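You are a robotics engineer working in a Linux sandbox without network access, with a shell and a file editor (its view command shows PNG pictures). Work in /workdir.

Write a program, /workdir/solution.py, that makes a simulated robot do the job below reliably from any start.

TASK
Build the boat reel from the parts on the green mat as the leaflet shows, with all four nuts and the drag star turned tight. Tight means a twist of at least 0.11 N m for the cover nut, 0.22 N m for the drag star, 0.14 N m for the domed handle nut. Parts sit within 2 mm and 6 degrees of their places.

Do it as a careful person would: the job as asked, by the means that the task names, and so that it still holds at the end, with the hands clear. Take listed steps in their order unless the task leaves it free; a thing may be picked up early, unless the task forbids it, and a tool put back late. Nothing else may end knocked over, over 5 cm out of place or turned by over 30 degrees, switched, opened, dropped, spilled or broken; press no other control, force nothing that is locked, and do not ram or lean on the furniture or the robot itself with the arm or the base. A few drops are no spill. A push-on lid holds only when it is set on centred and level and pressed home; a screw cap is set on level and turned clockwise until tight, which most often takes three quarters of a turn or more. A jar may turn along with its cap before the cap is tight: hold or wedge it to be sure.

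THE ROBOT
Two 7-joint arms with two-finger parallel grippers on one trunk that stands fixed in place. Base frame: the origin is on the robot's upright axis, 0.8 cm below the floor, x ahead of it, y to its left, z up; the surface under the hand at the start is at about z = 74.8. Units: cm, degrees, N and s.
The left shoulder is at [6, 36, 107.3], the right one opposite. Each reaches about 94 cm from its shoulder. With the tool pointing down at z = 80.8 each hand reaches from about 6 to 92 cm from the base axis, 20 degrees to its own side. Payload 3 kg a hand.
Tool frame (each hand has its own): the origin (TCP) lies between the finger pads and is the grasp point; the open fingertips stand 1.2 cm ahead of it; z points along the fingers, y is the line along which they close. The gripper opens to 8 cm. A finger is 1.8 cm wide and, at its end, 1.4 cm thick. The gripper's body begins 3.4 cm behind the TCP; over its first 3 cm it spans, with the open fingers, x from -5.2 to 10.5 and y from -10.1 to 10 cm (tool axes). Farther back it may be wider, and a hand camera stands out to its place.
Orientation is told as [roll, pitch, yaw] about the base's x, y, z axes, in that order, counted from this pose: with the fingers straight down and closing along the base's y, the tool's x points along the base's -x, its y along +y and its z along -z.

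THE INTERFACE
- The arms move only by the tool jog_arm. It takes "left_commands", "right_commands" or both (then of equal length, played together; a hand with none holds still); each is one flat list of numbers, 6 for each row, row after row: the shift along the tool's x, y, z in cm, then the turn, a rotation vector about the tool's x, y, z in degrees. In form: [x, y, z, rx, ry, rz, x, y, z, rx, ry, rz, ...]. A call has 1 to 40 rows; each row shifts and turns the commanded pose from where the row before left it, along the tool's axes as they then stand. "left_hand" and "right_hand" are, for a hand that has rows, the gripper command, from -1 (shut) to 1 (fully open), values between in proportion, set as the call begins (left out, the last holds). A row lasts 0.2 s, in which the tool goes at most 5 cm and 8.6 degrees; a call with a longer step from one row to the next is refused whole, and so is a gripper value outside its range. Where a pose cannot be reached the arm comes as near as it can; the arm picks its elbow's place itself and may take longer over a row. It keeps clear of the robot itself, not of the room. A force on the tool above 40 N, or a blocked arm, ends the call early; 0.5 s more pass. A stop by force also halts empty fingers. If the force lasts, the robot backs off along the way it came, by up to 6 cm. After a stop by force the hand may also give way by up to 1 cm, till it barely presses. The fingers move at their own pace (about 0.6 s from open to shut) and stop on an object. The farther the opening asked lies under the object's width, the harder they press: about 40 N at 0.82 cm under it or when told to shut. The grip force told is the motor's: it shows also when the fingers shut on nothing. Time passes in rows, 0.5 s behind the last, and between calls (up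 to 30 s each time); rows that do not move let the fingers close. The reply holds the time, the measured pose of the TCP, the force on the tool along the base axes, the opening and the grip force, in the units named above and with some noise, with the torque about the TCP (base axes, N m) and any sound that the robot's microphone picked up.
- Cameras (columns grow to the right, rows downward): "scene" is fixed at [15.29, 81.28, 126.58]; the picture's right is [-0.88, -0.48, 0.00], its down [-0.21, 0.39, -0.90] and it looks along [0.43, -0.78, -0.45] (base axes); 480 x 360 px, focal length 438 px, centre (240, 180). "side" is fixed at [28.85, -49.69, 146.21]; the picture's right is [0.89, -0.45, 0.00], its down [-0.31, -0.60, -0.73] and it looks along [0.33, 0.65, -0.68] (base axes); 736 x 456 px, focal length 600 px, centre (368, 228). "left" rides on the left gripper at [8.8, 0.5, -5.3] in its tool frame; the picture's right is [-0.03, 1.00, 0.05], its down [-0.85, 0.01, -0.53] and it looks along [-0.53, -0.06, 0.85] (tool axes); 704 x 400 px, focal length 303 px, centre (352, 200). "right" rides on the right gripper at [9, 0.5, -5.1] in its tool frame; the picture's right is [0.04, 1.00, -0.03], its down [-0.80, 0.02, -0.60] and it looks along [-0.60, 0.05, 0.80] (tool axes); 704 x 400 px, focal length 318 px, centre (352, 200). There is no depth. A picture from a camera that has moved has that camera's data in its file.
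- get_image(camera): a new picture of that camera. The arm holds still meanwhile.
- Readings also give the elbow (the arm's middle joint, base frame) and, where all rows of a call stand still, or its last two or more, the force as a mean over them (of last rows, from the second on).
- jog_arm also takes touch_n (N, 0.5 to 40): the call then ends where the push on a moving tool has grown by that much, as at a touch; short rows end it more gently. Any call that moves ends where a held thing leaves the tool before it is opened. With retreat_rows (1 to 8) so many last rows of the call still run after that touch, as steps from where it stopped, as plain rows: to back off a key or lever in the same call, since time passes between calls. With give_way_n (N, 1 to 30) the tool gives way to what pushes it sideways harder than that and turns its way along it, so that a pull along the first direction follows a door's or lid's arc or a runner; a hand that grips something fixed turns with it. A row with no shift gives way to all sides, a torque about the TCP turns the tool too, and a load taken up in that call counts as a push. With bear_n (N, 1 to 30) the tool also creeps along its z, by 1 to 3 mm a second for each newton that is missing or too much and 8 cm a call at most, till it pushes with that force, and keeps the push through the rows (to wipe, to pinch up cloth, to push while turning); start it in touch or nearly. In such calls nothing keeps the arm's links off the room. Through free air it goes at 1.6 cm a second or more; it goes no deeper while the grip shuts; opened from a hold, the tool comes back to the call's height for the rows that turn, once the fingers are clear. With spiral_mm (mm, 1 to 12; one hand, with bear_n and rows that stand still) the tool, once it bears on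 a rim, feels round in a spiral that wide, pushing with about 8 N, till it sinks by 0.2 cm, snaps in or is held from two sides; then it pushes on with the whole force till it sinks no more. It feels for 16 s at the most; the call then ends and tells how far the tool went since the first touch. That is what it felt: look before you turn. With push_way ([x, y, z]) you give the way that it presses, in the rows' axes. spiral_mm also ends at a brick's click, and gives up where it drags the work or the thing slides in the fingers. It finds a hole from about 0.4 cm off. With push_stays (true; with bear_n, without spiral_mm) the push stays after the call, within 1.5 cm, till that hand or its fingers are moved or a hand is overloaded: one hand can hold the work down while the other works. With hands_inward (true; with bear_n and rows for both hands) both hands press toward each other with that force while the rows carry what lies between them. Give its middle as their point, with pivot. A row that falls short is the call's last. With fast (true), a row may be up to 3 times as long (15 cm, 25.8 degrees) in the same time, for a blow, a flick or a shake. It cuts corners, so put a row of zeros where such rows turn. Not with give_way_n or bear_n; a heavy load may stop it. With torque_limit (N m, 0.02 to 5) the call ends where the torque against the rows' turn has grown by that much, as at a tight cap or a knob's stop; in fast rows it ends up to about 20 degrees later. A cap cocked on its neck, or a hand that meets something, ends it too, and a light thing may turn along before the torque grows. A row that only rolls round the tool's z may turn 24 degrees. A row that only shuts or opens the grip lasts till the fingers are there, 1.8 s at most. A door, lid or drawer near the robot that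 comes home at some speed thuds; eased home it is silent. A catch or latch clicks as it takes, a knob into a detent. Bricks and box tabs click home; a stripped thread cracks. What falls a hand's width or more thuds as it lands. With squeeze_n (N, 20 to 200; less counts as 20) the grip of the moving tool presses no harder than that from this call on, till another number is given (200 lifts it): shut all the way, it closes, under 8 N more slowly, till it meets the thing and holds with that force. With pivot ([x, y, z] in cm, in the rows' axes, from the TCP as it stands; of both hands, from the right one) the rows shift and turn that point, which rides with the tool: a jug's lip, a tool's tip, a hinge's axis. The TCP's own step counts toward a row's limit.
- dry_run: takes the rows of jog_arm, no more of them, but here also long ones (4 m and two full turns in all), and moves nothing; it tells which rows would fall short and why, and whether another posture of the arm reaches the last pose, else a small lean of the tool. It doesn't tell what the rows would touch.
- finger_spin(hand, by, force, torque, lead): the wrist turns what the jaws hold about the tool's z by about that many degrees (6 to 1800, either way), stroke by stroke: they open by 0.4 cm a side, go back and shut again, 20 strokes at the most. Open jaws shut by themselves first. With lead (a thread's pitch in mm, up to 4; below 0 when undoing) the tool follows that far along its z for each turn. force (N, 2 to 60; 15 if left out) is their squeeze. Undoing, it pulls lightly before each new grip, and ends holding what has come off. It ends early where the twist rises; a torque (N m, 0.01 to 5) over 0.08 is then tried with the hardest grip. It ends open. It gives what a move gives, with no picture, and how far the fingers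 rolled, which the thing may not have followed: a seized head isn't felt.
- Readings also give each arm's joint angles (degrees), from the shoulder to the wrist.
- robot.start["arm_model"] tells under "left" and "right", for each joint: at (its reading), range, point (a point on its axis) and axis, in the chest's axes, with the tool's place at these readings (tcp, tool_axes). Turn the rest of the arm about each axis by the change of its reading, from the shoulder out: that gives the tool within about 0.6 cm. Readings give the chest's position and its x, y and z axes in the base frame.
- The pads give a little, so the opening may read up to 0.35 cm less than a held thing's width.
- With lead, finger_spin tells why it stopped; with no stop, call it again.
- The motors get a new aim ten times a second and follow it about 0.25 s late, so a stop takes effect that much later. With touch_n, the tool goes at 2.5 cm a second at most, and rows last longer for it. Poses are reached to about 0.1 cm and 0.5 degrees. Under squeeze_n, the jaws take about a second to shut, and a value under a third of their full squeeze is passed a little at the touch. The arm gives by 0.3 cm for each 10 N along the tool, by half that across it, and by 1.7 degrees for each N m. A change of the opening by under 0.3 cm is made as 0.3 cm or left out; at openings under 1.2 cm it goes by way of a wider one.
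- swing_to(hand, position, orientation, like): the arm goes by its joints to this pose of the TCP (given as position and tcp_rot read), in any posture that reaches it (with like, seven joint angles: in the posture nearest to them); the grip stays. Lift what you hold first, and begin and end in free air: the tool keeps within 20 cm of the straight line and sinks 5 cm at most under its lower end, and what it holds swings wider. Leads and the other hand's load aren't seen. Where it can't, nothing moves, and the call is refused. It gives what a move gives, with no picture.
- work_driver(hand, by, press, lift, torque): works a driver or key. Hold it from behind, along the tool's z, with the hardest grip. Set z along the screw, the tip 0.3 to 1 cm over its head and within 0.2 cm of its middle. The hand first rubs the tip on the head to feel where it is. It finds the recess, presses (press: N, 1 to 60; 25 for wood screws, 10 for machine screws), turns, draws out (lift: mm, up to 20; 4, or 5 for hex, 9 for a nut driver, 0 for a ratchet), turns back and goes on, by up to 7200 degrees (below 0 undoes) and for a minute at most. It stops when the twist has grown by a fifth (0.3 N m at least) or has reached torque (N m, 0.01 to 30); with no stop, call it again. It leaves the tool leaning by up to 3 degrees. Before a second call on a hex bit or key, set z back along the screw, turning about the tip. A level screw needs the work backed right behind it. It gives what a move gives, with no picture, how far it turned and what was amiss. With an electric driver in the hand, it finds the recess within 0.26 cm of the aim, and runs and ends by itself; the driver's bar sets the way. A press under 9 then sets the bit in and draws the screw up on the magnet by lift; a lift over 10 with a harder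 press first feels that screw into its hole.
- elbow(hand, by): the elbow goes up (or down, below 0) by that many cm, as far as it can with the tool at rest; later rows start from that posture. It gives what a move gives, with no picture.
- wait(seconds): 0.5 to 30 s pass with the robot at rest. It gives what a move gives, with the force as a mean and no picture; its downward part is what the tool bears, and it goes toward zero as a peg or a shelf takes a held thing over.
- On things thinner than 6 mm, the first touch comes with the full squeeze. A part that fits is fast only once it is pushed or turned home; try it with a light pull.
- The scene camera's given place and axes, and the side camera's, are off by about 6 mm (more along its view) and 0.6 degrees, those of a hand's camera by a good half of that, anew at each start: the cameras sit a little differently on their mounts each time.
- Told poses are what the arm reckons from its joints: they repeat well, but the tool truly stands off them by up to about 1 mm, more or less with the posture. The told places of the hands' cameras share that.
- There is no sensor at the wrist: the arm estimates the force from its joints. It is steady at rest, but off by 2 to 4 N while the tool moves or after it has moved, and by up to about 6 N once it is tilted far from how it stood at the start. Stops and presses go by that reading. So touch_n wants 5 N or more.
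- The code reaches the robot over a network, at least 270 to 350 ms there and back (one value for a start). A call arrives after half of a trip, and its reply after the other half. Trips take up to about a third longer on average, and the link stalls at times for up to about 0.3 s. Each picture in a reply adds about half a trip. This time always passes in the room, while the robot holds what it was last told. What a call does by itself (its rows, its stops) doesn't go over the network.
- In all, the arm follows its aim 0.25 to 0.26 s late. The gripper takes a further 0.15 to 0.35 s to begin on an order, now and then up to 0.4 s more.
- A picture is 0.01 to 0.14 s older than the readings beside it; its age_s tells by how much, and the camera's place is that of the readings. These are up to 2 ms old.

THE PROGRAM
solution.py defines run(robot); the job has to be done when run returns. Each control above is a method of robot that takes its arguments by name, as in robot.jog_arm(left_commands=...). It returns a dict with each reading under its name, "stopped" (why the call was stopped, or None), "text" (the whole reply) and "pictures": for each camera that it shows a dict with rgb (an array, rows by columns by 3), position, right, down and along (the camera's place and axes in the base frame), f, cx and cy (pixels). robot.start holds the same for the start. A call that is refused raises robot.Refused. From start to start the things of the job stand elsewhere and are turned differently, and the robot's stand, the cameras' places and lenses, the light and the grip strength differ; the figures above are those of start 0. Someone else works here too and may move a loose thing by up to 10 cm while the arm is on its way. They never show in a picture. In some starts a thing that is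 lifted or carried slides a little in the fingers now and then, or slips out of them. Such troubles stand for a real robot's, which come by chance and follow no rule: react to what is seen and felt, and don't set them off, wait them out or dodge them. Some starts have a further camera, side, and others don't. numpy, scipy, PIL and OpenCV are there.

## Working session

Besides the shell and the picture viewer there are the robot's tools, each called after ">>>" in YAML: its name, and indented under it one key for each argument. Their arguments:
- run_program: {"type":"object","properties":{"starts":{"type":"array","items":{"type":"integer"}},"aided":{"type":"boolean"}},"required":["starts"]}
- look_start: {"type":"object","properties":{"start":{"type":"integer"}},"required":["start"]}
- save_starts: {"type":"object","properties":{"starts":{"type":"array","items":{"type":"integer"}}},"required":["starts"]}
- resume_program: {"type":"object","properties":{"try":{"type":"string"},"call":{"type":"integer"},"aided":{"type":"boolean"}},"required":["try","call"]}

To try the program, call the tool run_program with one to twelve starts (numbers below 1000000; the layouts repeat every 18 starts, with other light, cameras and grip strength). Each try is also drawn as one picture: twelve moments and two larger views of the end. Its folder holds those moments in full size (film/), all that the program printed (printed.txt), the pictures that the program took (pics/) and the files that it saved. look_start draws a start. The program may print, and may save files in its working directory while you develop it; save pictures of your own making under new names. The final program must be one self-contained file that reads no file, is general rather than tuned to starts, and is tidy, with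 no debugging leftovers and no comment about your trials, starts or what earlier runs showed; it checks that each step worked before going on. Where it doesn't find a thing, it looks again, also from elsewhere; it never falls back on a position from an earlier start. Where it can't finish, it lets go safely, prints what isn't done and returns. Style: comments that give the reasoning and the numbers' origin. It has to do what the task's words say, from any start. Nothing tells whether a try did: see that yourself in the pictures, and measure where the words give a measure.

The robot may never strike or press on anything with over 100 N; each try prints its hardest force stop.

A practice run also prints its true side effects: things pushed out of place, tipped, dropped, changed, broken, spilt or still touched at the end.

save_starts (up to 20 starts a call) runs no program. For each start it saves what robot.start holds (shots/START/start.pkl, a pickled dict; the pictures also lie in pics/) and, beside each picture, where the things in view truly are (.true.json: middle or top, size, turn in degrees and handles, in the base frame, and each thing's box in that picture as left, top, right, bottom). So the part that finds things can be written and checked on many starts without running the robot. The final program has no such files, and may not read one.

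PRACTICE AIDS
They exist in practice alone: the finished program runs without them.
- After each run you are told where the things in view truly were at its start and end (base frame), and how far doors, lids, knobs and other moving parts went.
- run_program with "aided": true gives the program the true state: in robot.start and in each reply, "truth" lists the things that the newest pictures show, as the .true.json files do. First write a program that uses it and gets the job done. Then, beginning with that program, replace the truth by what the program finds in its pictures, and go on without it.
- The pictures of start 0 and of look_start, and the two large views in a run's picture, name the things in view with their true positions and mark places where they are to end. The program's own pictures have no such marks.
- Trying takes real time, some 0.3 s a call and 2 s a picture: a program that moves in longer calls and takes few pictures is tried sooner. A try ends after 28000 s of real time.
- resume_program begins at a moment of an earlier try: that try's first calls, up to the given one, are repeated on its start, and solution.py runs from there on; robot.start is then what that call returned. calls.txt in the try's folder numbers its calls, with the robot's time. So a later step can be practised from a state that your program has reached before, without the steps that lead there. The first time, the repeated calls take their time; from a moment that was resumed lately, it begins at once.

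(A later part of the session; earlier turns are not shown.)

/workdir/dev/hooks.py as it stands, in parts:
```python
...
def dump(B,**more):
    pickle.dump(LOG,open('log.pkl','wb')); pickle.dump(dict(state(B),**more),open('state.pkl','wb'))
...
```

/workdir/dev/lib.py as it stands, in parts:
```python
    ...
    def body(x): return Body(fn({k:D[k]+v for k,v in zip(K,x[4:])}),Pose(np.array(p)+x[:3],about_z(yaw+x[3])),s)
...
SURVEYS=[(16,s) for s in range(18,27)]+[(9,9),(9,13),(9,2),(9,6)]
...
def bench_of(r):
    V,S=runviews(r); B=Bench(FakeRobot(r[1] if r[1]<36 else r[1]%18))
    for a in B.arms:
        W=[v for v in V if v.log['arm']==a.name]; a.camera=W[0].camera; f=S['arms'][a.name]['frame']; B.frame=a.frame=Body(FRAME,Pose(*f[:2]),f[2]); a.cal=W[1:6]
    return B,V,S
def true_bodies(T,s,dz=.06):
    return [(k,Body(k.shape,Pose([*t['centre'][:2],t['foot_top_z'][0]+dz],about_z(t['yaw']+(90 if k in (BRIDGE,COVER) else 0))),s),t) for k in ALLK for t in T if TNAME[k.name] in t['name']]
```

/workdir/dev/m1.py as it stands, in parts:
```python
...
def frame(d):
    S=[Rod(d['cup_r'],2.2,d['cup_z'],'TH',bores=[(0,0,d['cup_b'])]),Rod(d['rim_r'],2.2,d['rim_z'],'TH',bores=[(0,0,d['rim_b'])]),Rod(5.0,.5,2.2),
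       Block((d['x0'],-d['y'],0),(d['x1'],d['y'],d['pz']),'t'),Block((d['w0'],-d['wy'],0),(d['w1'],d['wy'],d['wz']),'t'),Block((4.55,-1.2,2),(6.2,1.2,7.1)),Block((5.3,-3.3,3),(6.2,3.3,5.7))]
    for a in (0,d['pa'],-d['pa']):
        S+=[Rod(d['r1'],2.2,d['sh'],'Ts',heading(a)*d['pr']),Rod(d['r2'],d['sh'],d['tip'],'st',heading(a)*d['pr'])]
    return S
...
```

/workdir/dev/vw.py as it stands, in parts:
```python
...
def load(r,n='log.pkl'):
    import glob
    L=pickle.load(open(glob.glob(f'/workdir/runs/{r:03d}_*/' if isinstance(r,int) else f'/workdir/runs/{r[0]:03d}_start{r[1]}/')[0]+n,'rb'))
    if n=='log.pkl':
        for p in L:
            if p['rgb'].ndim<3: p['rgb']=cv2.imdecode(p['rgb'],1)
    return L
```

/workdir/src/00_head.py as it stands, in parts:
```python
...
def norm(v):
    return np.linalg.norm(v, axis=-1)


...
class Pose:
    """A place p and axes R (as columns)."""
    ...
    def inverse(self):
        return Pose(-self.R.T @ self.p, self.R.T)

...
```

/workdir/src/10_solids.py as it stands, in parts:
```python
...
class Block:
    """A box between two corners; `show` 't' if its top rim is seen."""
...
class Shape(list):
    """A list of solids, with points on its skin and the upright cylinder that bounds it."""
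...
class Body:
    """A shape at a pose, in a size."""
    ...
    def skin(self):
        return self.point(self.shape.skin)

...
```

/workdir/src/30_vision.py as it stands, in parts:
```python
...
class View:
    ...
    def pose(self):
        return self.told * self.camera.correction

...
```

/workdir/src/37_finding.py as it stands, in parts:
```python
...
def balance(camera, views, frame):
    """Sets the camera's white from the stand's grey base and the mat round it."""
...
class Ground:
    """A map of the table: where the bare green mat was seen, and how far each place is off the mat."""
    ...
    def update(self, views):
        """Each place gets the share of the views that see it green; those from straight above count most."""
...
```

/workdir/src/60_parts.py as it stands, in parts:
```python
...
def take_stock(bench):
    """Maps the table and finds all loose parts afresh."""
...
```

```bash
cd /workdir; cat src/40_arm.py src/50_bench.py src/60_parts.py src/70_plan.py
```

```text
# ---------------------------------------------------------------- one arm

DOWN = np.diag([-1.0, 1.0, -1.0])  # tool axes at roll = pitch = yaw = 0
STILL = [0.0] * 6
# Lengths from robot.start["arm_model"]: shoulder to elbow, elbow to wrist, and from the wrist
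# to the TCP along and across the tool; the forearm's roll axis is 12.1 degrees off its length.
UPPER_ARM, FOREARM, WRIST_ALONG, WRIST_ACROSS, FOREARM_SKEW = 32.66, 39.28, 20.7, 8.8, 12.1


def tool_axes(yaw, tilt=0.0):
    """Fingers down, turned by yaw, then tilted about the closing line toward the camera's side."""
    return about_z(yaw) @ DOWN @ turn([0, tilt, 0])


class Arm:
    """Moves one arm to poses in the base frame and keeps its latest readings."""

    def __init__(self, robot, name):
        self.robot, self.name, self.side = robot, name, 1 if name == 'left' else -1
        self.shoulder = np.add(robot.start['chest position'], robot.start['arm_model'][name]['point'][0])
        self.roll_range = robot.start['arm_model'][name]['range'][6]
        self.read(robot.start)
        self.aim = self.pose  # the commanded pose, from which jog_arm counts
        picture = robot.start['pictures'].get(name) or self.picture()
        self.camera = Camera(self.pose.inverse() * told_pose(picture))
        self.load = None  # the held part's body, in the tool frame
        self.frame = None  # the reel's frame as this arm's camera places it
        self.first_views = []  # the pictures that the camera was calibrated from

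    def read(self, reply):
        def own(key):
            return np.array(reply[f'{self.name}_{key}'], float)

        R = Rotation.from_euler('xyz', own('tcp_rot'), degrees=True).as_matrix() @ DOWN
        self.pose, self.force, self.torque = Pose(own('position'), R), own('force'), own('ft_torque')
        self.opening, self.grip_force = float(own('gripper_width')), float(own('grip_force'))
        self.joints, self.elbow = own('joint angles'), own('elbow')
        return reply

    def picture(self):
        return self.robot.get_image(camera=self.name)['pictures'][self.name]

    def look(self):
        return View(self.picture(), self.camera, self.opening)

    def posture(self, tool):
        """With the elbow up: the wrist's place, its bend (joint 6) and its roll (joint 7)."""
        z, forearm = tool.R[:, 2], unit((tool.p - self.shoulder) * (1, 1, 0))
        for _ in range(5):
            out = unit(forearm - z * (forearm @ z))
            wrist = tool.p - WRIST_ALONG * z - WRIST_ACROSS * out
            reach, line = norm(wrist - self.shoulder), unit(wrist - self.shoulder)
            cosine = (reach ** 2 + FOREARM ** 2 - UPPER_ARM ** 2) / (2 * reach * FOREARM)
            dip = math.acos(np.clip(cosine, -1, 1)) + math.radians(FOREARM_SKEW)
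            forearm = unit(forearm + 3 * (line * math.cos(dip) - unit(UP - line * line[2]) * math.sin(dip)))
        bend = math.degrees(math.acos(np.clip(forearm @ z, -1, 1))) * np.sign(np.cross(z, out) @ np.cross(line, UP))
        roll = -self.side * math.degrees(math.atan2(out @ tool.R[:, 1], -out @ tool.R[:, 0]))
        middle = np.mean(self.roll_range)
        return wrist, bend, middle + wrap(roll - middle)

    def reaches(self, tool, spare=1.0):
        """Whether the pose keeps off the arm's limits; spare scales the margins."""
        wrist, bend, roll = self.posture(tool)
        return (norm(wrist - self.shoulder) < UPPER_ARM + FOREARM - 0.5 - spare
                and norm((wrist - self.shoulder)[:2]) > 21 + 2 * spare and 6 + 4 * spare < bend < 165
                and self.roll_range[0] + 6 + 6 * spare < roll < self.roll_range[1] - 6 - 6 * spare)

    def between(self, a, b, step=4.0, twist=7.5):
        """Poses from a (not included) to b, rolling the way round that joint 7 allows."""
        lean = rotvec_of(swing(a.R[:, 2], b.R[:, 2]))
        expected = (self.side * (self.posture(a)[2] - self.posture(b)[2])
                    + azimuth(a.p - self.shoulder) - azimuth(b.p - self.shoulder))
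        roll = expected + wrap(rotvec_of((turn(lean) @ a.R).T @ b.R)[2] - expected)
        n = max(1, math.ceil(max(norm(b.p - a.p) / step, math.hypot(norm(lean), roll) / twist)))
        return [Pose(a.p + (b.p - a.p) * t, turn(lean * t) @ a.R @ about_z(roll * t))
                for t in np.arange(1, n + 1) / n]

    def jog(self, rows, **options):
        options[self.name + '_commands'] = [float(x) for row in rows for x in row]
        return self.read(self.robot.jog_arm(**options))

    def follow(self, poses, rest=0, **options):
        """Runs through the poses, then rests for some rows. False if it stopped or fell short."""
        poses = list(poses) + [poses[-1]] * rest
        for first in range(0, len(poses), 40):
            rows = []
            for pose in poses[first:first + 40]:
                # jog_arm keeps two decimals; what a row loses by that is made up in the next.
                step = self.aim.inverse() * pose
                rows.append(np.round([*step.p, *rotvec_of(step.R)], 2))
                self.aim = self.aim * Pose(rows[-1][:3], turn(rows[-1][3:]))
            reply = self.jog(rows, **options)
            miss = self.aim.inverse() * self.pose
            if reply['stopped'] or 'out of reach' in reply['text'] or norm(miss.p) > 1.2:
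                self.aim = self.pose
                return False
        return True

    def go(self, goal, step=4.0, **options):
        return self.follow(self.between(self.aim, goal, step), **options)

    def shift(self, way, step=4.0, **options):
        return self.go(self.aim.moved(way), step, **options)

    def steer(self, goal, step=1.0, **options):
        """Goes to the goal, allowing for how far friction leaves the tool behind its aim."""
        return self.go(Pose(self.aim.p + goal.p - self.pose.p, goal.R @ self.pose.R.T @ self.aim.R), step, **options)

    def grip(self, opening, **options):
        """Sets the opening and waits till the fingers stand."""
        options[self.name + '_hand'] = float(np.clip(opening / 4 - 1, -1, 1))
        self.jog([STILL] * 4, **options)
        for _ in range(5):
            before = self.opening
            if abs(before - opening) < 0.1:
                break
            self.jog([STILL] * 2)
            if abs(self.opening - before) < 0.03:
                break

    def check_load(self):
        if self.load and self.opening < 0.3:
            self.load = None
            raise Lost('it slipped out of the fingers')

    def lift_elbow(self):
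        """The elbow drifts sideways as the arm works; poses repeat best with it on top."""
        across = unit(np.cross(UP, self.posture(self.pose)[0] - self.shoulder))
        if abs((self.elbow - self.shoulder) @ across) > 7:
            try:
                self.read(self.robot.elbow(hand=self.name, by=15))
            except self.robot.Refused:
                pass


# ---------------------------------------------------------------- the bench

class Bench:
    """What is known to stand on the table, and moves that keep clear of it."""

    def __init__(self, robot):
        self.robot = robot
        self.arms = [Arm(robot, 'left'), Arm(robot, 'right')]
        self.active = None
        self.frame = None
        self.ground = None
        self.leaflets = []
        self.parts = kit()

    @property
    def level(self):
        return self.frame.pose.p[2]

    def bodies(self, but=()):
        return [self.frame, *self.leaflets, *(p.body for p in self.parts if p.body and p not in but)]

    def gap(self, points, but=()):
        """The least distance from the points to anything known on the table."""
        return min(body.gap(points) for body in self.bodies(but))

    def is_free(self, arm, tool, margin):
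        """Whether the hand can pass this pose at speed."""
        points = tool(np.vstack([HOUSING[::3], finger_points(arm.opening)[::4], *([arm.load.skin] if arm.load else [])]))
        if self.ground:
            # The parts' board is 2.5 cm high. Off the mat stand the neighbours' things and leaflets.
            beyond = self.ground.beyond(points)
            floor = np.where(beyond > 1, np.minimum(11 + beyond, 24), 2.5)
        else:
            # Nothing on the mat is taller than the frame; the leaflet leans away from 16 cm behind that.
            floor = np.clip((self.frame.local(points)[:, 0] - 16) / math.tan(math.radians(31)), 11.5, 27)
        return (points[:, 2] - floor).min() > self.level + margin and self.gap(points) > margin

    def route(self, arm, goal):
        """The lowest free way to the goal: straight, or up, across and down."""
        start = arm.aim
        stops = [[start, goal]]
        for z in np.arange(min(start.p[2], goal.p[2]) + 2, self.level + 36, 2.0):
            stops.append([start] + [end.moved(UP * (z - end.p[2])) for end in (start, goal) if z > end.p[2]] + [goal])
        # Where the way would stretch or fold the arm too far, pass a pose in mid reach.
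        way = unit(unit((start.p - arm.shoulder) * (1, 1, 0)) + unit((goal.p - arm.shoulder) * (1, 1, 0)))
        roll = (arm.posture(start)[2] + arm.posture(goal)[2]) / 2
        middle = Pose([*(arm.shoulder + 55 * way)[:2], self.level + 28], tool_axes(azimuth(way) + arm.side * roll))
        stops += [[start, start.moved(UP * rise), middle, goal.moved(UP * rise), goal] for rise in (0, 5, 10, 15, 20)]
        for corners in stops:
            legs = [arm.between(a, b) for a, b in zip(corners, corners[1:])]
            if not all(arm.reaches(pose, 0) for leg in legs for pose in leg):
                continue
            # Straight up from the start and down to the goal was checked when these were chosen.
            across = [pose for a, b in zip(corners, corners[1:]) if norm((a.p - b.p)[:2]) + norm(a.R - b.R).sum() > 0.01
                      for pose in [a] + arm.between(a, b, 2.0)]
            if all(self.is_free(arm, pose, 1.6) for pose in across):
                return [pose for leg in legs for pose in leg + leg[-1:]]
        return None

    def travel(self, arm, goal):
        for _ in range(3):
            poses = self.route(arm, goal)
            if poses is None:
                break
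            arrived = arm.follow(poses, rest=1)
            arm.check_load()
            arm.lift_elbow()
            if arrived:
                return
        raise Failed(f'the {arm.name} hand found no way')

    def park(self, arm):
        way = arm.side * 35
        self.travel(arm, Pose([*(arm.shoulder + 42 * heading(way))[:2], self.level + 34], tool_axes(way)))

    def use(self, arm):
        """Parks the other arm out to its own side, and calibrates this one's camera at first use."""
        if arm is not self.active:
            self.park(self.arms[arm is self.arms[0]])
            self.active = arm
        if arm.frame is None:
            self.calibrate(arm)
        self.frame = arm.frame

    def locate_frame(self):
        """Looks from where the hands start, and if need be from high above the table's middle."""
        level = 74.0  # the surface's told height is 74.8, give or take a centimetre or two
        found = [find_frame(arm.look(), level) for arm in self.arms]
        for x, arm in itertools.product((58, 46, 68), self.arms):
            if max(score for score, _ in found) > 0.5:
                break
            arm.go(Pose((x, 18 * arm.side, level + 36), tool_axes(0, 20)), rest=1)
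            found.append(find_frame(arm.look(), level))
        score, frame = max(found, key=lambda f: f[0])
        if score < 0.5:
            raise Failed('the frame was not found')
        self.frame = frame

    def overhead(self, arm, eyes):
        """Tool poses, all turned alike, that put the camera at these places looking down, or as
        much nearer to the shoulder as the reach demands."""
        way, now = azimuth(eyes[0] - arm.shoulder), arm.posture(arm.aim)[2]
        rolls = sorted((-180, -135, -90, -45, 0, 45, 90), key=lambda roll: abs(roll - now) + roll % 180)
        for back, tilt, roll in itertools.product(range(0, 24, 2), (32, 22, 10), rolls):
            axes = tool_axes(way + arm.side * roll, tilt)
            poses = [Pose(eye - back * heading(way) - axes @ arm.camera.mount.p, axes) for eye in eyes]
            if all(arm.reaches(pose) and self.is_free(arm, pose, 2.0) for pose in poses):
                return poses
        return []

    def calibrate(self, arm):
        """Takes pictures of the frame from five places, each with another opening of the fingers."""
        ahead = unit((self.frame.pose.p - arm.shoulder) * (1, 1, 0))
        axes = np.array([ahead, np.cross(UP, ahead), UP])
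        eyes = self.frame.pose.p + np.array([(0, 0, 36), (-2, 10, 27), (4, 0, 26), (-2, -10, 27), (-5, 0, 24)]) @ axes
        views = []
        for pose, opening in zip(self.overhead(arm, eyes), (0.5, 2.0, 4.0, 6.0, 8.0)):
            self.travel(arm, pose)
            arm.grip(opening)
            views.append(arm.look())
        if not views:
            raise Failed(f'the {arm.name} camera cannot be brought over the frame')
        self.frame = arm.frame = calibrated(arm.camera, views, self.frame)
        balance(arm.camera, views, arm.frame)
        arm.first_views = views

    def look_down(self, eyes):
        """Pictures from above these places, each taken by the arm whose shoulder is nearer."""
        views = []
        for arm in sorted(self.arms, key=lambda arm: arm is not self.active):
            for eye in eyes:
                if arm is min(self.arms, key=lambda arm: norm(eye - arm.shoulder)):
                    self.use(arm)
                    for pose in self.overhead(arm, [eye]):
                        self.travel(arm, pose)
                        views.append(arm.look())
        return views

    def survey(self):
        """Pictures of the whole mat, from a ring of places round the frame."""
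        ring = [(10, 0), (10, 22), (-3, 22), (-16, 22), (-16, 0), (-16, -22), (-3, -22), (10, -22)]
        return self.look_down([self.frame.pose([x, y, 26]) for x, y in ring])


# ---------------------------------------------------------------- the parts and their places

class Part:
    """One part of the kit. seat: its place in the frame's axes. entry: the height in those axes at
    which its foot first meets what guides it."""

    def __init__(self, kind, at, z, entry, thread=None):
        self.kind, self.seat, self.entry, self.thread = kind, np.array([*at, z]), entry, thread
        # Over the drive shaft the palm would meet the shaft's tip with the fingertips at 10.4, so
        # a ring is let go well down the shaft and slides the rest of the way.
        self.release = max(z, 10.95 - kind.tips) if tuple(at) == SHAFT else z
        self.body = None  # where it is; None while that is not known, or while it is held
        self.last_seen = None
        self.blocked = []  # tool poses that met something unknown on the way down to it
        self.done = False

    def pose_on(self, frame, yaw, z):
        return Pose(frame.point([*self.seat[:2], z]), frame.pose.R @ about_z(yaw))


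class Thread:
    """start: height at which it takes. pitch in cm. torque: the twist that counts as tight, in N m."""

    def __init__(self, start, pitch, torque):
        self.start, self.pitch, self.torque = start, pitch, torque


def kit():
    """The parts in the leaflet's order. Each seat's height is the sum of what lies under it."""
    middle, post_tips, shaft_tip = (0, 0), 11.5, 15.0
    return [Part(BEARING, middle, 2.35, 2.72), Part(SPOOL, middle, 2.55, 3.35), Part(BRIDGE, middle, 7.6, post_tips),
            Part(RATCHET, SHAFT, 8.0, shaft_tip), Part(PINION, middle, 8.0, 9.65), Part(GEAR, SHAFT, 8.4, shaft_tip),
            Part(DISC, SHAFT, 9.4, shaft_tip), Part(PLATE, SHAFT, 9.6, shaft_tip), Part(COVER, middle, 8.0, shaft_tip),
            *(Part(NUT, post, 10.6, post_tips, Thread(11.2, 0.08, 0.11)) for post in POSTS),
            Part(SLEEVE, SHAFT, 10.5, shaft_tip), Part(STAR, SHAFT, 12.2, shaft_tip, Thread(13.2, 0.1, 0.22)),
            Part(HANDLE, SHAFT, 13.4, shaft_tip), Part(CAP, SHAFT, 14.0, shaft_tip, Thread(14.7, 0.08, 0.14))]


def find_parts(bench, views):
    """Looks in the views for each part whose place is not known."""
    frame, ground = bench.frame, bench.ground
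    plans = [Plan(view, bench.level + 1.2, view.pose.p, 22, 0.09) for view in views]

    def missing():
        return {part.kind: part for part in bench.parts[::-1] if part.body is None}

    def is_new(point):
        return ground.beyond(point) < 9 and all(body.gap(point[None]) > 0.05 and norm((body.middle - point)[:2]) > 0.7
                                                for body in bench.bodies())

    def take(finds, least):
        # The neighbours' kits have parts that look much the same, so those on the mat come first.
        finds.sort(key=lambda f: 0.02 * max(0, ground.beyond(f[2].middle)) - f[1])
        for kind, score, body in finds:
            if kind in missing() and score > least and is_new(body.middle):
                debug('found', kind, score, body)  #DBG
                missing()[kind].body = body

    take([(kind, *find) for kind in missing() for find in level_finds(kind, plans, frame, bench.bodies())], 0.6)
    for kind in missing():  # what is left may be half hidden by another part, or not lie level
        level = sorted(level_finds(kind, plans, frame, bench.bodies()), key=lambda f: -f[0])
        spots = [np.array([*body.middle[:2], bench.level]) for _, body in level if is_new(body.middle)][:3]
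        spots += list(ground.spots(kind.radius, bench.bodies())[:4])
        leaning = [leaning_find(kind, spot, views, frame, bench.bodies()) for spot in spots]
        take([(kind, score, body) for score, body in level + leaning if body], 0.5)


def take_stock(bench):
    """Maps the table and finds all loose parts afresh."""
    views = bench.survey()
    if bench.ground is None:
        more = [view for arm in bench.arms for view in arm.first_views]
        bench.ground = Ground(bench.frame, views + more)
        bench.leaflets = find_leaflets(views + more, bench.ground)
        views += more[1::7]
    else:
        bench.ground.update(views)
    for part in bench.parts:
        if not part.done:
            part.body = None
    find_parts(bench, views)


def search_for(bench, part):
    """Looks for a part round the place where it was last seen, then over the whole mat."""
    if part.last_seen is not None:
        middle = np.array([*part.last_seen[:2], bench.level + 25])
        views = bench.look_down([middle + 7 * heading(way) for way in (60, 180, 300)])
        bench.ground.update(views)
        find_parts(bench, views)
    if part.body is None:
        take_stock(bench)
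    if part.body is None:
        raise Failed('it was not found')


# ---------------------------------------------------------------- choosing the grip

ENTER, LEAVE = 1.3, 0.8  # how much wider than the part the fingers are as they come and as they go
ANY_YAW = np.arange(2.5, 360, 5)


def grasp_of(kind, scale, yaw, tilt):
    """The tool's pose against the part, with the fingertips' lowest edge at the kind's height."""
    under = TIP * math.cos(math.radians(tilt)) + 0.9 * abs(math.sin(math.radians(tilt)))
    return Pose(np.array([*kind.at, kind.tips]) * scale + under * UP, tool_axes(yaw, tilt))


class Move:
    """How a part is carried: by which arm, from which of its like poses, in which grasp, and at which
    yaw against the frame it is set down. stroke: how far the hand can turn clockwise from there."""

    def __init__(self, arm, body, grasp, yaw, stroke):
        self.arm, self.body, self.grasp, self.yaw, self.stroke = arm, body, grasp, yaw, stroke


def pose_costs(bench, part, tool, spare, but=()):
    """For each arm, how unwelcome this pose of the hand is; infinite if it won't do."""
    able = np.array([arm.reaches(tool) and arm.reaches(tool.moved(8 * UP)) for arm in bench.arms])
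    if not able.any():
        return np.full(2, np.inf)
    width = part.kind.width * bench.frame.scale
    housing, fingers = tool(HOUSING), tool(np.vstack([finger_points(width), finger_points(width + spare)]))
    gap = min(bench.gap(np.vstack([housing, fingers]), [part, *but]), housing[:, 2].min() - bench.level - 0.5)
    if gap < 0.12 or fingers[:, 2].min() < bench.level - 0.25:
        return np.full(2, np.inf)
    # What is not bare mat may be a board or a neighbour's thing: better not to come down on it.
    low, tips = housing[housing[:, 2] < bench.level + 12], fingers[fingers[:, 2] < bench.level + 1.5]
    overhang = max(0, bench.ground.beyond(low).max() - 1) if len(low) else 0
    covered = (bench.ground.free(tips) < 0.3).mean() if len(tips) else 0
    cost = 2 * max(0, 1.5 - gap) ** 3 + 0.3 * overhang + 4 * math.sqrt(covered)
    return np.where(able, [cost + abs(arm.posture(tool)[2] + 20) / 300 for arm in bench.arms], np.inf)


def stroke_options(bench, part, grasp):
    """For each arm the (cost, yaw, stroke) of the longest free clockwise turn of a screwed part."""
    tools = [[part.pose_on(bench.frame, yaw, z) * grasp for z in (part.seat[2], part.thread.start)] for yaw in ANY_YAW]
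    costs = np.array([np.max([pose_costs(bench, part, tool, LEAVE) for tool in pair], axis=0) for pair in tools])
    options = []
    for arm, own in zip(bench.arms, costs.T):
        clockwise = sorted(range(len(tools)), key=lambda i: -arm.side * arm.posture(tools[i][0])[2])
        runs = [list(run) for free, run in itertools.groupby(clockwise, lambda i: own[i] < np.inf) if free]
        run = max(runs, key=len, default=[0])
        run = run[max(0, len(run) - 53) // 2:][:53]  # 260 degrees are enough
        stroke = 5 * (len(run) - 1)
        options.append((600 / stroke if stroke >= 30 + (part.kind.period or 0) else np.inf, ANY_YAW[run[0]], stroke))
    return options


def plan(bench, part, spot=None, but=()):
    """The best Move that takes the part to its seat, or to a spot on the mat; None if there is none."""
    kind, frame = part.kind, bench.frame
    yaws = {BRIDGE: [0], COVER: [0], HANDLE: [-90, 90]}.get(kind, ANY_YAW) if spot is None else ANY_YAW[::4]

    def endings(grasp):
        if spot is None and part.thread:
            return stroke_options(bench, part, grasp)
        poses = [part.pose_on(frame, yaw, part.release) for yaw in yaws]
        poses = poses if spot is None else [Pose(spot, pose.R) for pose in poses]
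        costs = np.array([pose_costs(bench, part, pose * grasp, LEAVE, but) for pose in poses])
        return [(own.min(), yaws[own.argmin()], 0) for own in costs.T]

    if kind.closing:
        likes, closing = range(0, 360, kind.period), kind.closing
    else:  # a round part has a like pose for each way that the hand may come
        likes, closing = ([0], range(0, 360, 10)) if kind.period == 360 else (range(0, 360, kind.period or 10), [0])
    best, move = np.inf, None
    for tilt, yaw in itertools.product((0, 6, -6, 12, 18, -12, 24, 30, 38, 46), closing):
        # A tilt leaves less of the pads on the part; one below 0 also lowers the camera toward its level.
        tilt_cost = max(tilt / 12, -tilt / 8) ** 1.5
        if tilt_cost >= best or tilt > (24 if spot is None else 30) + part.body.pose.tilt:
            continue
        grasp, ends = grasp_of(kind, frame.scale, yaw, tilt), None
        for like in likes:
            body = part.body.at(part.body.pose * Pose(R=about_z(like)))
            tool = body.pose * grasp
            costs = tilt_cost + pose_costs(bench, part, tool, ENTER, but)
            costs += 3 * sum(abs(tool.R[:, 1] @ old.R[:, 1]) ** 4 + max(0, tool.R[:, 0] @ old.R[:, 0]) for old in part.blocked)
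            if costs.min() >= best or body.gap(tool(HOUSING)) < 0.3:
                continue
            ends = ends or endings(grasp)
            for arm, cost, (end_cost, end_yaw, stroke) in zip(bench.arms, costs, ends):
                cost += end_cost + 0.5 * (arm is not bench.active)
                if cost < best:
                    best, move = cost, Move(arm, body, grasp, end_yaw, stroke)
                    move.info = (round(cost, 1), round(end_cost, 1), tilt)  #DBG
    return move


def free_spots(bench, part):
    """Places on the bare mat with room for the part and the fingers, which both hands reach; the best first."""
    spots = []
    for spot in bench.ground.points[::8, ::8].reshape(-1, 3)[bench.ground.room[::8, ::8].ravel() > part.kind.radius + 1]:
        room = min(bench.ground.free(spot), *(norm((body.skin - spot)[:, :2]).min() for body in bench.bodies([part])))
        reach = max(norm((spot - arm.shoulder)[:2]) for arm in bench.arms)
        if room > part.kind.radius + 1:
            near_frame = max(0, 15 - norm(spot - bench.frame.pose.p))
            spots.append((0.3 * max(0, reach - 72) + 0.3 * near_frame - min(room - part.kind.radius, 5), len(spots), spot))
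    return [spot for *_, spot in sorted(spots)[:4]]


def in_the_way(bench, part):
    """A loose part that lies on this one or leans over it."""
    lifted = np.vstack([part.body.skin + rise * UP for rise in (0.5, 0.7, 0.9, 1.1, 1.5, 2.0)])
    return next((other for other in bench.parts if other is not part and other.body and not other.done
                 and other.body.gap(lifted) < -0.06 and other.body.middle[2] > part.body.middle[2] + 0.3), None)
```

```bash
cd /workdir; cat dev/b.sh dev/hooks.py dev/lib.py dev/t_det.py dev/vw.py dev/sheet.py; which py-spy
```

```text
#!/bin/bash
cd /workdir; cat src/*.py dev/hooks.py "${@/#/dev/}" > solution.py; python3 -m py_compile solution.py; date

# ======== development hooks ========
import pickle,time,os,sys,traceback
np.set_printoptions(suppress=True,precision=2,linewidth=200)
LOG=[]; TRUTH={}; NCALL=[0]; VERBOSE=[False]; TAG=['']
STD=('stops so far','time_s','left_','right_','chest','left joints','right joints','taken')
def extra(r): return [l for l in r['text'].split('\n') if not l.startswith(STD)]
class Spy:
    def __init__(s,robot): s._r=robot; s._a=None; s.start=robot.start; s.Refused=robot.Refused; s.note(robot.start)
    def note(s,r):
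        if r.get('truth'):
            TRUTH['now']=r['truth']
    def __getattr__(s,n):
        def f(**k):
            NCALL[0]+=1
            r=getattr(s._r,n)(**k); s.note(r); s.last=r
            a=k.get('hand') or (getattr(s,'_a',None) if n=='wait' else 'left' if 'left_commands' in k else 'right' if 'right_commands' in k else None)
            s._a=a or s._a
            if a and n not in ('dry_run','elbow') and (VERBOSE[0] or extra(r)):
                o={x:y for x,y in k.items() if 'commands' not in x and x!='hand'}
                print(f'  [{NCALL[0]}]',n if n!='jog_arm' else '',a[0],{x:(round(y,2) if isinstance(y,float) else y) for x,y in o.items()} or '',r[a+'_position'],r[a+'_tcp_rot'],'F',r[a+'_force'],'T',r[a+'_ft_torque'],'w',r[a+'_gripper_width'],r[a+'_grip_force'],' | '.join(extra(r)).replace("the force on the tool changed by as much as was asked; the commanded pose now lies on the row's line, as far along as the tool got",'TOUCH'))
            return r
        return f
_look=Arm.look
def look(self):
    p=dict(self.picture()); v=View(p,self.camera,self.opening); v.id=len(LOG)
    p.update(arm=self.name,p=v.tool.p,R=v.tool.R,w=self.opening,tag=TAG[0],call=NCALL[0],truth=TRUTH.get('now'),by=[f.name for f in traceback.extract_stack()[-4:-1]])
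    p['rgb']=cv2.imencode('.png',p['rgb'])[1]; LOG.append(p)
    return v
Arm.look=look
def true(name): return [t for t in TRUTH.get('now',[]) if name in t['name']]
def state(B):
    return dict(arms={a.name:dict(mount=(a.camera.told_mount.p,a.camera.told_mount.R),error=a.camera.error.copy(),frame=a.frame and (a.frame.pose.p,a.frame.pose.R,a.frame.scale),
        more={k:v for k,v in vars(a.camera).items() if k not in('told_mount','error') and isinstance(v,(float,np.ndarray))}) for a in B.arms},active=B.active and B.active.name)
def dump(B,**more):
    pickle.dump(LOG,open('log.pkl','wb')); pickle.dump(dict(state(B),**more),open('state.pkl','wb'))
def restore(B,S):
    for a in B.arms:
        d=S['arms'][a.name]; a.camera.told_mount=Pose(*d['mount']); a.camera.error=d['error']; vars(a.camera).update(d.get('more',{}))
        if d['frame']: a.frame=Body(FRAME,Pose(*d['frame'][:2]),d['frame'][2])
        if a.name==S['active']: B.active=a; B.frame=a.frame
def loadstate(n,f='state.pkl'):
    import glob
    return pickle.load(open(glob.glob(f'/workdir/runs/{n:03d}_*/' if isinstance(n,int) else f'/workdir/runs/{n[0]:03d}_start{n[1]}/')[0]+f,'rb'))
TNAME={'bearing':'bearing','spool':'spool','bridge':'gear bridge','ratchet wheel':'ratchet','pinion':'pinion gear','drive gear':'brass drive gear','drag disc':'carbon','pressure plate':'pressure','gear cover':'gear cover','cover nut':'cover nut','spacer sleeve':'sleeve','drag star':'drag star','handle':'twin grip','handle nut':'domed'}
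ALLK=[BEARING,SPOOL,BRIDGE,RATCHET,PINION,GEAR,DISC,PLATE,COVER,NUT,SLEEVE,STAR,HANDLE,CAP]
def truth_parts(B,T):
    import types
    for k in ALLK:
        for t in T:
            if TNAME[k.name] in t['name']:
                B.parts.append(types.SimpleNamespace(kind=k,body=Body(k.shape,Pose([*t['centre'][:2],t['foot_top_z'][0]],about_z(t['yaw']+(90 if k in (BRIDGE,COVER) else 0))),B.frame.scale)))
def wall(B,x=16):
    B.fixtures['leaf']=Body([Block((0,-60,0),(3,30,33))],B.frame.pose*Pose((x,0,0),turn([0,30,0])))
import glob,sys
for f in sorted(glob.glob('/workdir/src/*.py')): exec(compile(open(f).read(),f,'exec'))
from vw import sv,zoom,load
def mkviews(L,cams=None):
    cams={} if cams is None else cams
    out=[]
    for p in L:
        if p['arm'] not in cams: cams[p['arm']]=Camera(Pose(p['p'],p['R']).inverse()*told_pose(p))
        out.append(View(p,cams[p['arm']],p['w']))
    return out,cams
def draw(view,bodies,size=500,pad=12,g=0.8,others=()):
    rows=[(b,b.edges(view,[o for o in bodies if o is not b]+list(others))) for b in bodies]
    uv=np.vstack([view.trace(b,r)[0] for b,r in rows])
    if not len(uv): return np.zeros((size,size,3),'u1')
    lo,hi=uv.min(0)-pad,uv.max(0)+pad; w=int(max(hi-lo)); c=((lo+hi-w)/2).astype(int); s=size/w
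    im=zoom(view.rgb,c[0],c[1],w,w,s,g,False)
    for q in (uv-c+.5)*s-.5: cv2.circle(im,tuple(np.rint(q*4).astype(int)),5,(255,0,60),-1,cv2.LINE_AA,2)
    return im
def adjust_shape(scene, spread, reaches=(3,2.5,2,1.5,1.5,1.5)):
    spread = np.asarray(spread, float); x=np.zeros(len(spread))
    def allrows(v,b): return np.vstack([e for s in b.shape for e in s.edges(b.local(v.pose.p))])
    for reach in reaches:
        found=[]
        for v,b,others in scene(x):
            rows=allrows(v,b); P=b.point(rows[:,:3]); m=v.shows(P)
            for o in (b,*others): m&=~o.hides(P,v.pose.p)
            uv,n=v.trace(b,rows[m]); found.append((m,n,*v.nearest_edges(uv,n,rows[m,6],reach),rows))
        def across(y):
            o=[]
            for (v,b,_),f in zip(scene(y),found):
                r=allrows(v,b); r=r if len(r)==len(f[0]) else f[4]
                o.append((v.project(b.point(r[f[0],:3]))*f[1]).sum(1))
            return np.concatenate(o)
        here=across(x); J=np.array([(across(x+1e-5*e)-here)/1e-5 for e in np.eye(len(x))]).T
        off=np.concatenate([f[2] for f in found]); st=np.concatenate([f[3] for f in found]); step=np.zeros(len(x))
        for width in np.geomspace(reach,max(.4,reach/5),6):
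            w=st/(1+((off-J@step)/width)**2)**2/.25; N=J.T@(J*w[:,None])+np.diag(spread**-2.)
            step=np.linalg.solve(N,J.T@(w*off)-x/spread**2)
        x=x+step
    return x,np.linalg.inv(N)
def measure(name,fn,D,p,yaw,s,views,sp=.1,freez=1e-4):
    K=list(D)
    def body(x): return Body(fn({k:D[k]+v for k,v in zip(K,x[4:])}),Pose(np.array(p)+x[:3],about_z(yaw+x[3])),s)
    b=body(np.zeros(4+len(K))); views=[v for v in views if len(b.edges(v))>15]
    x,C=adjust_shape(lambda x:(lambda b:[(v,b,()) for v in views])(body(x)),[1,1,freez,3]+[2 if k.startswith('a_') else sp for k in K])
    b=body(x); print(name,len(views),b.pose.p,round(b.pose.yaw,2),'match %.2f'%match(b,views),{k:round(float(D[k]+v),3) for k,v in zip(K,x[4:])})
    views.sort(key=lambda v:-len(b.edges(v))/norm(v.pose.p-b.pose.p)**2)
    return b,views
def runviews(r):
    L=load(r); S=load(r,'state.pkl'); V,c=mkviews(L)
    for k in c: e=S['arms'][k]['error']; c[k].correction=Pose(e[:3],turn(e[3:])); vars(c[k]).update(S['arms'][k].get('more',{}))
    for i,(v,p) in enumerate(zip(V,L)): v.tag=p['tag']; v.log=p; v.id=i
    return V,S
TNAME={'bearing':'bearing','spool':'spool','bridge':'gear bridge','ratchet wheel':'ratchet','pinion':'pinion gear','drive gear':'brass drive gear','drag disc':'carbon','pressure plate':'pressure','gear cover':'gear cover','cover nut':'cover nut','spacer sleeve':'sleeve','drag star':'drag star','handle':'twin grip','handle nut':'domed'}
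ALLK=[BEARING,SPOOL,BRIDGE,RATCHET,PINION,GEAR,DISC,PLATE,COVER,NUT,SLEEVE,STAR,HANDLE,CAP]
SURVEYS=[(16,s) for s in range(18,27)]+[(9,9),(9,13),(9,2),(9,6)]
class FakeRobot:
    Refused=Exception
    def __init__(s,n):
        import tr; s.start=tr.start(n)
def bench_of(r):
    V,S=runviews(r); B=Bench(FakeRobot(r[1] if r[1]<36 else r[1]%18))
    for a in B.arms:
        W=[v for v in V if v.log['arm']==a.name]; a.camera=W[0].camera; f=S['arms'][a.name]['frame']; B.frame=a.frame=Body(FRAME,Pose(*f[:2]),f[2]); a.cal=W[1:6]
    return B,V,S
def true_bodies(T,s,dz=.06):
    return [(k,Body(k.shape,Pose([*t['centre'][:2],t['foot_top_z'][0]+dz],about_z(t['yaw']+(90 if k in (BRIDGE,COVER) else 0))),s),t) for k in ALLK for t in T if TNAME[k.name] in t['name']]
from lib import *
import lib,time
def go(r):
    B,V,S=bench_of(r); t=time.time(); o=[]; TB=true_bodies(S['truth'],B.frame.scale)
    def debug(w,k,sc,b):
        e,tt=min((norm((b.middle-t_['centre'])[:2]),t_['tilt']) for kk,tb,t_ in TB if kk is k)
        if sc<.65 or e>.35 or abs(b.pose.tilt-tt)>5 or tt>3: o.append('%s %.2f e%.1f t%.0f/%d'%(k.name,sc,e,b.pose.tilt,tt))
    lib.debug=debug
    for a in B.arms: balance(a.camera,a.cal,a.frame); a.first_views=a.cal
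    cal=B.arms[0].cal+B.arms[1].cal; B.survey=lambda:[v for v in V[2:] if v not in cal and v.tag=='survey']; F=B.frame
    take_stock(B)
    o.append('MISSING %s'%[p.kind.name for p in B.parts if not p.body]); o.append('leaf %s %ds\n    '%([(F.pose.inverse()(b.pose.p)[0].round(1).item(),round(b.pose.yaw-F.pose.yaw),round(b.shape[0].high[1]-b.shape[0].low[1])) for b in B.leaflets],time.time()-t))
    def aside(p):
        for sp in free_spots(B,p):
            m=plan(B,p,sp)
            if m: o.append('ASIDE %s %s'%(p.kind.name,m.info[2])); p.body=p.body.at(Pose(sp)); B.active=m.arm; return
        o.append('NO ASIDE '+p.kind.name)
    for p in B.parts:
        if p.body:
            q=in_the_way(B,p)
            if q: aside(q)
            m=plan(B,p)
            if not m: aside(p); m=plan(B,p)
            if m: B.active=m.arm; o.append('%s %s %.0f'%(p.kind.name[-4:],m.arm.name[0],m.info[0])+(' t%d'%m.info[2] if m.info[2] else '')+(' s%d'%m.stroke if m.stroke else ''))
            else: o.append('NOPLAN '+p.kind.name)
        p.body=Body(p.kind.shape,p.pose_on(F,90*(p.kind is HANDLE),p.seat[2]),F.scale); p.done=True
    print(r,'; '.join(o),round(time.time()-t),flush=True)
from multiprocessing import Pool
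cv2.setNumThreads(1)
with Pool(2) as p: p.map(go,eval(sys.argv[1]) if len(sys.argv)>1 else SURVEYS,1)
import pickle,numpy as np,cv2
np.set_printoptions(suppress=True,precision=3,linewidth=200)
def sv(n,ims,c):
    ims=list(ims)
    h=max(i.shape[0] for i in ims); w=max(i.shape[1] for i in ims)
    ims=[np.pad(i if i.ndim==3 else np.dstack([i]*3),((0,h-i.shape[0]),(0,w-i.shape[1]),(0,0))) for i in ims]
    while len(ims)%c: ims.append(ims[0]*0)
    cv2.imwrite('/workdir/v/'+n+'.png',np.vstack([np.hstack(ims[i:i+c]) for i in range(0,len(ims),c)])[...,::-1])
def zoom(im,x,y,w,h,s,g=0.8,ticks=True):
    im=np.pad(im,((400,400),(400,400),(0,0)))[400+y:400+y+h,400+x:400+x+w]
    o=cv2.resize((255*(im/255.)**g).astype('u1'),None,fx=s,fy=s,interpolation=cv2.INTER_CUBIC)
    if ticks:
        for u in range((x+19)//20*20,x+w,20):
            X=int((u-x+.5)*s); cv2.line(o,(X,0),(X,6),(255,255,0),1); cv2.putText(o,str(u),(X-12,18),0,.4,(255,255,0),1)
        for v in range((y+19)//20*20,y+h,20):
            Y=int((v-y+.5)*s); cv2.line(o,(0,Y),(6,Y),(255,255,0),1); cv2.putText(o,str(v),(8,Y+4),0,.4,(255,255,0),1)
    return o
def load(r,n='log.pkl'):
    import glob
    L=pickle.load(open(glob.glob(f'/workdir/runs/{r:03d}_*/' if isinstance(r,int) else f'/workdir/runs/{r[0]:03d}_start{r[1]}/')[0]+n,'rb'))
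    if n=='log.pkl':
        for p in L:
            if p['rgb'].ndim<3: p['rgb']=cv2.imdecode(p['rgb'],1)
    return L
from lib import *
import sys
def sheet(r,pick,name='a',cols=6,k=.66):
    V,S=runviews(r); ims=[]
    for v in V:
        if pick(v):
            im=cv2.resize(v.rgb[:,132:572],None,fx=k,fy=k,interpolation=cv2.INTER_AREA); im=(255*(im/255.)**.8).astype('u1'); cv2.putText(im,f'{v.id} {v.tag}',(2,14),0,.5,(255,0,0),1); ims.append(im)
    sv(name,ims,cols)
if __name__=='__main__':
    sheet(eval(sys.argv[1]),eval('lambda v:'+sys.argv[2]),**eval('dict('+(sys.argv[3] if len(sys.argv)>3 else '')+')'))which: no py-spy in (/usr/local/sbin:/usr/local/bin:/usr/sbin:/usr/bin:/sbin:/bin)
```

```bash
cat /tmp/bash_jobs.1000/33081ceb9c21/stdout | tail -40; cat /tmp/bash_jobs.1000/33081ceb9c21/stderr | tail
```

```text
(16, 18) MISSING []; leaf [(19.9, 2, 42)] 26s
    ; ASIDE bearing 0; NOPLAN bearing; pool l 0; idge l 1; heel r 3; nion r 5; gear r 3 t6; disc r 3 t-6; late r 7; over l 3;  nut l 5 s260;  nut l 6 s130;  nut l 6 t6 s140; eeve l 9 t6; star l 4 s260; ndle l 5;  nut l 5 s260 89
(16, 19) pressure plate 0.61 e0.0 t3/0; MISSING []; leaf [(18.1, -1, 36)] 26s
    ; ASIDE bearing 0; NOPLAN bearing; pool r 1 t-6; idge r 2; heel r 9 t18; nion r 6; gear r 7 t-6; disc r 6; late r 9; over l 4;  nut l 4 s260;  nut l 6 s130;  nut l 6 s130; NO ASIDE spacer sleeve; NOPLAN spacer sleeve; star l 5 s260; ndle l 6; NO ASIDE handle nut; NOPLAN handle nut 95
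(16, 21) MISSING []; leaf [(16.0, -3, 44)] 27s
    ; ASIDE bearing 0; NOPLAN bearing; pool r 0; idge r 0; heel r 3; nion r 5; gear r 4 t-6; disc r 3; late l 8; over l 1;  nut l 3 s260;  nut l 6 s130;  nut l 7 t-6 s120; eeve l 5; star r 10 t-6 s260; ndle r 6;  nut l 5 s260 87
(16, 20) MISSING []; leaf [(16.9, 8, 31)] 31s
    ; ASIDE bearing 0; NOPLAN bearing; pool l 1 t-6; idge r 2; heel r 2; nion r 5; ASIDE pressure plate 0; gear r 3 t6; disc r 6; late r 4; over l 2;  nut l 4 s260;  nut l 6 t-6 s140;  nut l 10 t12 s150; eeve r 12; star r 4 s260; ndle r 6;  nut r 5 s260 100
(16, 23) MISSING []; leaf [(21.5, 2, 29)] 27s
    ; ASIDE bearing 0; NOPLAN bearing; pool r 1; idge r 2; heel r 3; nion r 10; gear r 4 t-6; disc r 2; late r 8; over l 1;  nut l 14 t-12 s260;  nut l 9 s130;  nut r 13 s130; eeve r 5; star r 4 s260; NO ASIDE handle; NOPLAN handle;  nut r 4 s260 87
(16, 22) handle nut 0.60 e0.1 t2/0; drag disc 0.63 e0.1 t3/0; ratchet wheel 0.55 e0.1 t0/0; MISSING []; leaf [(21.6, -2, 44), (-24.2, 18, 16)] 42s
    ; ASIDE bearing -6; NOPLAN bearing; pool l 1; idge l 1 t6; heel l 6 t24; nion l 5; gear l 3 t6; disc l 10 t24; late r 8; over l 2; NO ASIDE cover nut; NOPLAN cover nut;  nut l 6 s130;  nut l 10 t6 s135; eeve r 7 t-6; star r 4 s260; ndle r 6;  nut r 16 t24 s100 106
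(16, 25) ratchet wheel 0.75 e0.1 t7/0; MISSING []; leaf [(18.6, 6, 43)] 28s
    ; ASIDE bearing 0; NOPLAN bearing; pool r 0; idge r 0; heel r 6 t6; nion r 6; gear r 3 t6; disc r 6; late l 8; over l 3;  nut l 4 s260;  nut l 6 s130;  nut l 6 s130; eeve l 5; star l 4 s260; ndle l 7;  nut l 11 t12 s260 97
(16, 24) pressure plate 0.63 e0.1 t38/39; MISSING ['spool', 'ratchet wheel']; leaf [(17.2, -7, 42), (4.7, -12, 58)] 42s
    ; ASIDE bearing 0; NOPLAN bearing; idge r 1; nion r 5; ASIDE pressure plate -6; gear r 3 t6; disc r 7; late r 4; ASIDE gear cover 30; over r 2; NO ASIDE cover nut; NOPLAN cover nut; NO ASIDE cover nut; NOPLAN cover nut;  nut r 6 t-6 s140; eeve r 11 t6; star r 5 s260; ndle r 6 t6;  nut r 7 s260 111
(16, 26) MISSING []; leaf [(20.1, 0, 36)] 28s
    ; ASIDE bearing 0; NOPLAN bearing; pool r 1 t-6; idge l 3; heel r 9 t12; nion r 5; gear r 4; disc r 7; late r 9; over l 1;  nut l 5 t-6 s260;  nut l 8 s130; NO ASIDE cover nut; NOPLAN cover nut; eeve l 5; NO ASIDE drag star; NOPLAN drag star; ndle l 6;  nut l 4 s260 77
(9, 9) pressure plate 0.71 e0.0 t19/22; drag star 0.52 e0.2 t1/0; MISSING ['spool', 'ratchet wheel', 'drag disc', 'gear cover', 'spacer sleeve', 'handle']; leaf [(19.1, 0, 44), (-5.7, -15, 87)] 76s
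    ; ASIDE bearing 0; NOPLAN bearing; idge r 4 t6; nion r 5; gear r 3; late r 10 t6; ASIDE cover nut 6; NOPLAN cover nut;  nut r 18 t24 s55;  nut l 20 s35; NO ASIDE drag star; NOPLAN drag star;  nut l 4 s240 136
(9, 13) MISSING []; leaf [(18.2, -6, 43)] 27s
    ; ASIDE bearing 0; NOPLAN bearing; pool l 4 t24; idge l 1; NO ASIDE ratchet wheel; NOPLAN ratchet wheel; nion l 5; gear l 5; disc r 7 t-12; NO ASIDE pressure plate; NOPLAN pressure plate; over l 2;  nut l 3 s260;  nut l 6 s130;  nut r 19 t-12 s55; eeve l 6; star l 4 s260; NO ASIDE handle; NOPLAN handle;  nut l 5 s260 83
(9, 2) MISSING []; leaf [(16.8, 8, 40)] 32s
    ; ASIDE bearing 0; NOPLAN bearing; pool l 1 t-6; idge r 2; heel r 3 t6; nion r 5; ASIDE pressure plate 0; gear r 3 t6; disc r 3 t6; late r 4; over l 2;  nut r 4 s260;  nut r 6 s130;  nut l 11 t12 s150; eeve r 12; star r 4 s260; ndle r 6;  nut r 5 s260 100
(9, 6) pressure plate 0.56 e0.1 t39/39; pinion 0.51 e35.0 t84/0; MISSING []; leaf [(17.2, -7, 44)] 37s
    ; ASIDE bearing 0; NOPLAN bearing; pool r 1; idge r 1; heel r 3 t6; NO ASIDE drag disc; NO ASIDE pinion; NOPLAN pinion; ASIDE pressure plate -6; gear r 3 t6; disc r 6; late r 4; ASIDE gear cover 30; over r 2; NO ASIDE cover nut; NOPLAN cover nut;  nut r 7 t-6 s120; ASIDE cover nut 30;  nut r 5 s130; eeve r 11 t6; star r 5 s260; ndle r 6 t6;  nut r 7 s260 99
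```

```bash
cd /workdir/dev; cat > t_det.py <<'EOF'
from lib import *
import lib,time,pickle
def stock(r):
    B,V,S=bench_of(r); t=time.time(); o=[]; TB=true_bodies(S['truth'],B.frame.scale)
    def debug(w,k,sc,b):
        e,tt,dz=min((norm((b.middle-t_['centre'])[:2]),t_['tilt'],b.skin[:,2].min()-t_['foot_top_z'][0]) for kk,tb,t_ in TB if kk is k)
        if sc<.65 or e>.35 or abs(b.pose.tilt-tt)>5 or tt>3 or abs(dz)>.35: o.append('%s %.2f e%.1f z%.1f t%.0f/%d'%(k.name,sc,e,dz,b.pose.tilt,tt))
    lib.debug=debug
    for a in B.arms: balance(a.camera,a.cal,a.frame); a.first_views=a.cal
    cal=B.arms[0].cal+B.arms[1].cal; B.survey=lambda:[v for v in V[2:] if v not in cal and v.tag=='survey']; F=B.frame
    take_stock(B)
    o.append('MISSING %s'%[p.kind.name for p in B.parts if not p.body]); o.append('leaf %s %ds'%([(F.pose.inverse()(b.pose.p)[0].round(1).item(),round(b.pose.yaw-F.pose.yaw),round(b.shape[0].high[1]-b.shape[0].low[1])) for b in B.leaflets],time.time()-t))
    pickle.dump(dict(g=vars(B.ground),l=[(b.shape[0].low,b.shape[0].high,b.pose.p,b.pose.R) for b in B.leaflets],p=[p.body and (p.body.pose.p,p.body.pose.R) for p in B.parts]),open('/tmp/stock_%d_%d.pkl'%r,'wb'))
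    print(r,'; '.join(o),flush=True)
    return B,V,S
def cached(r):
    B,V,S=bench_of(r); D=pickle.load(open('/tmp/stock_%d_%d.pkl'%r,'rb')); B.ground=Ground.__new__(Ground); vars(B.ground).update(D['g'])
    B.leaflets=[Body(Shape([Block(a,b)]),Pose(p,R)) for a,b,p,R in D['l']]
    for p,d in zip(B.parts,D['p']): p.body=d and Body(p.kind.shape,Pose(*d),B.frame.scale)
    return B,V,S
def each(f):
    from multiprocessing import Pool
    cv2.setNumThreads(1)
    with Pool(2) as p: p.map(f,eval(sys.argv[1]) if len(sys.argv)>1 else SURVEYS,1)
def go(r): stock(r)
if __name__=='__main__': each(go)
EOF
export OMP_NUM_THREADS=1; time python3 t_det.py
```

```text
(16, 19) handle nut 0.72 e0.1 z0.6 t3/0; pressure plate 0.61 e0.0 z0.0 t3/0; MISSING []; leaf [(18.1, -1, 36)] 23s
(16, 18) MISSING []; leaf [(19.9, 2, 42)] 23s
(16, 21) MISSING []; leaf [(16.0, -3, 44)] 25s
(16, 20) pinion 0.67 e0.1 z0.4 t3/0; MISSING []; leaf [(16.9, 8, 31)] 29s
(16, 23) MISSING []; leaf [(21.5, 2, 29)] 24s
(16, 22) bridge 0.84 e0.1 z0.4 t0/0; handle nut 0.60 e0.1 z0.7 t2/0; drag disc 0.63 e0.1 z0.1 t3/0; ratchet wheel 0.55 e0.1 z0.4 t0/0; MISSING []; leaf [(21.6, -2, 44), (-24.2, 18, 16)] 38s
(16, 25) ratchet wheel 0.75 e0.1 z-0.3 t7/0; MISSING []; leaf [(18.6, 6, 43)] 26s
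(16, 24) pressure plate 0.63 e0.1 z0.4 t38/39; MISSING ['spool', 'ratchet wheel']; leaf [(17.2, -7, 42), (4.7, -12, 58)] 38s
(16, 26) MISSING []; leaf [(20.1, 0, 36)] 25s
(9, 13) MISSING []; leaf [(18.2, -6, 43)] 23s
(9, 9) pressure plate 0.71 e0.0 z0.3 t19/22; drag star 0.52 e0.2 z-0.0 t1/0; MISSING ['spool', 'ratchet wheel', 'drag disc', 'gear cover', 'spacer sleeve', 'handle']; leaf [(19.1, 0, 44), (-5.7, -15, 87)] 66s
(9, 2) MISSING []; leaf [(16.8, 8, 40)] 28s
(9, 6) pressure plate 0.56 e0.1 z0.4 t39/39; pinion 0.51 e35.0 z0.5 t84/0; MISSING []; leaf [(17.2, -7, 44)] 33s
real	3m37.159s
user	6m44.062s
sys	0m1.892s
```

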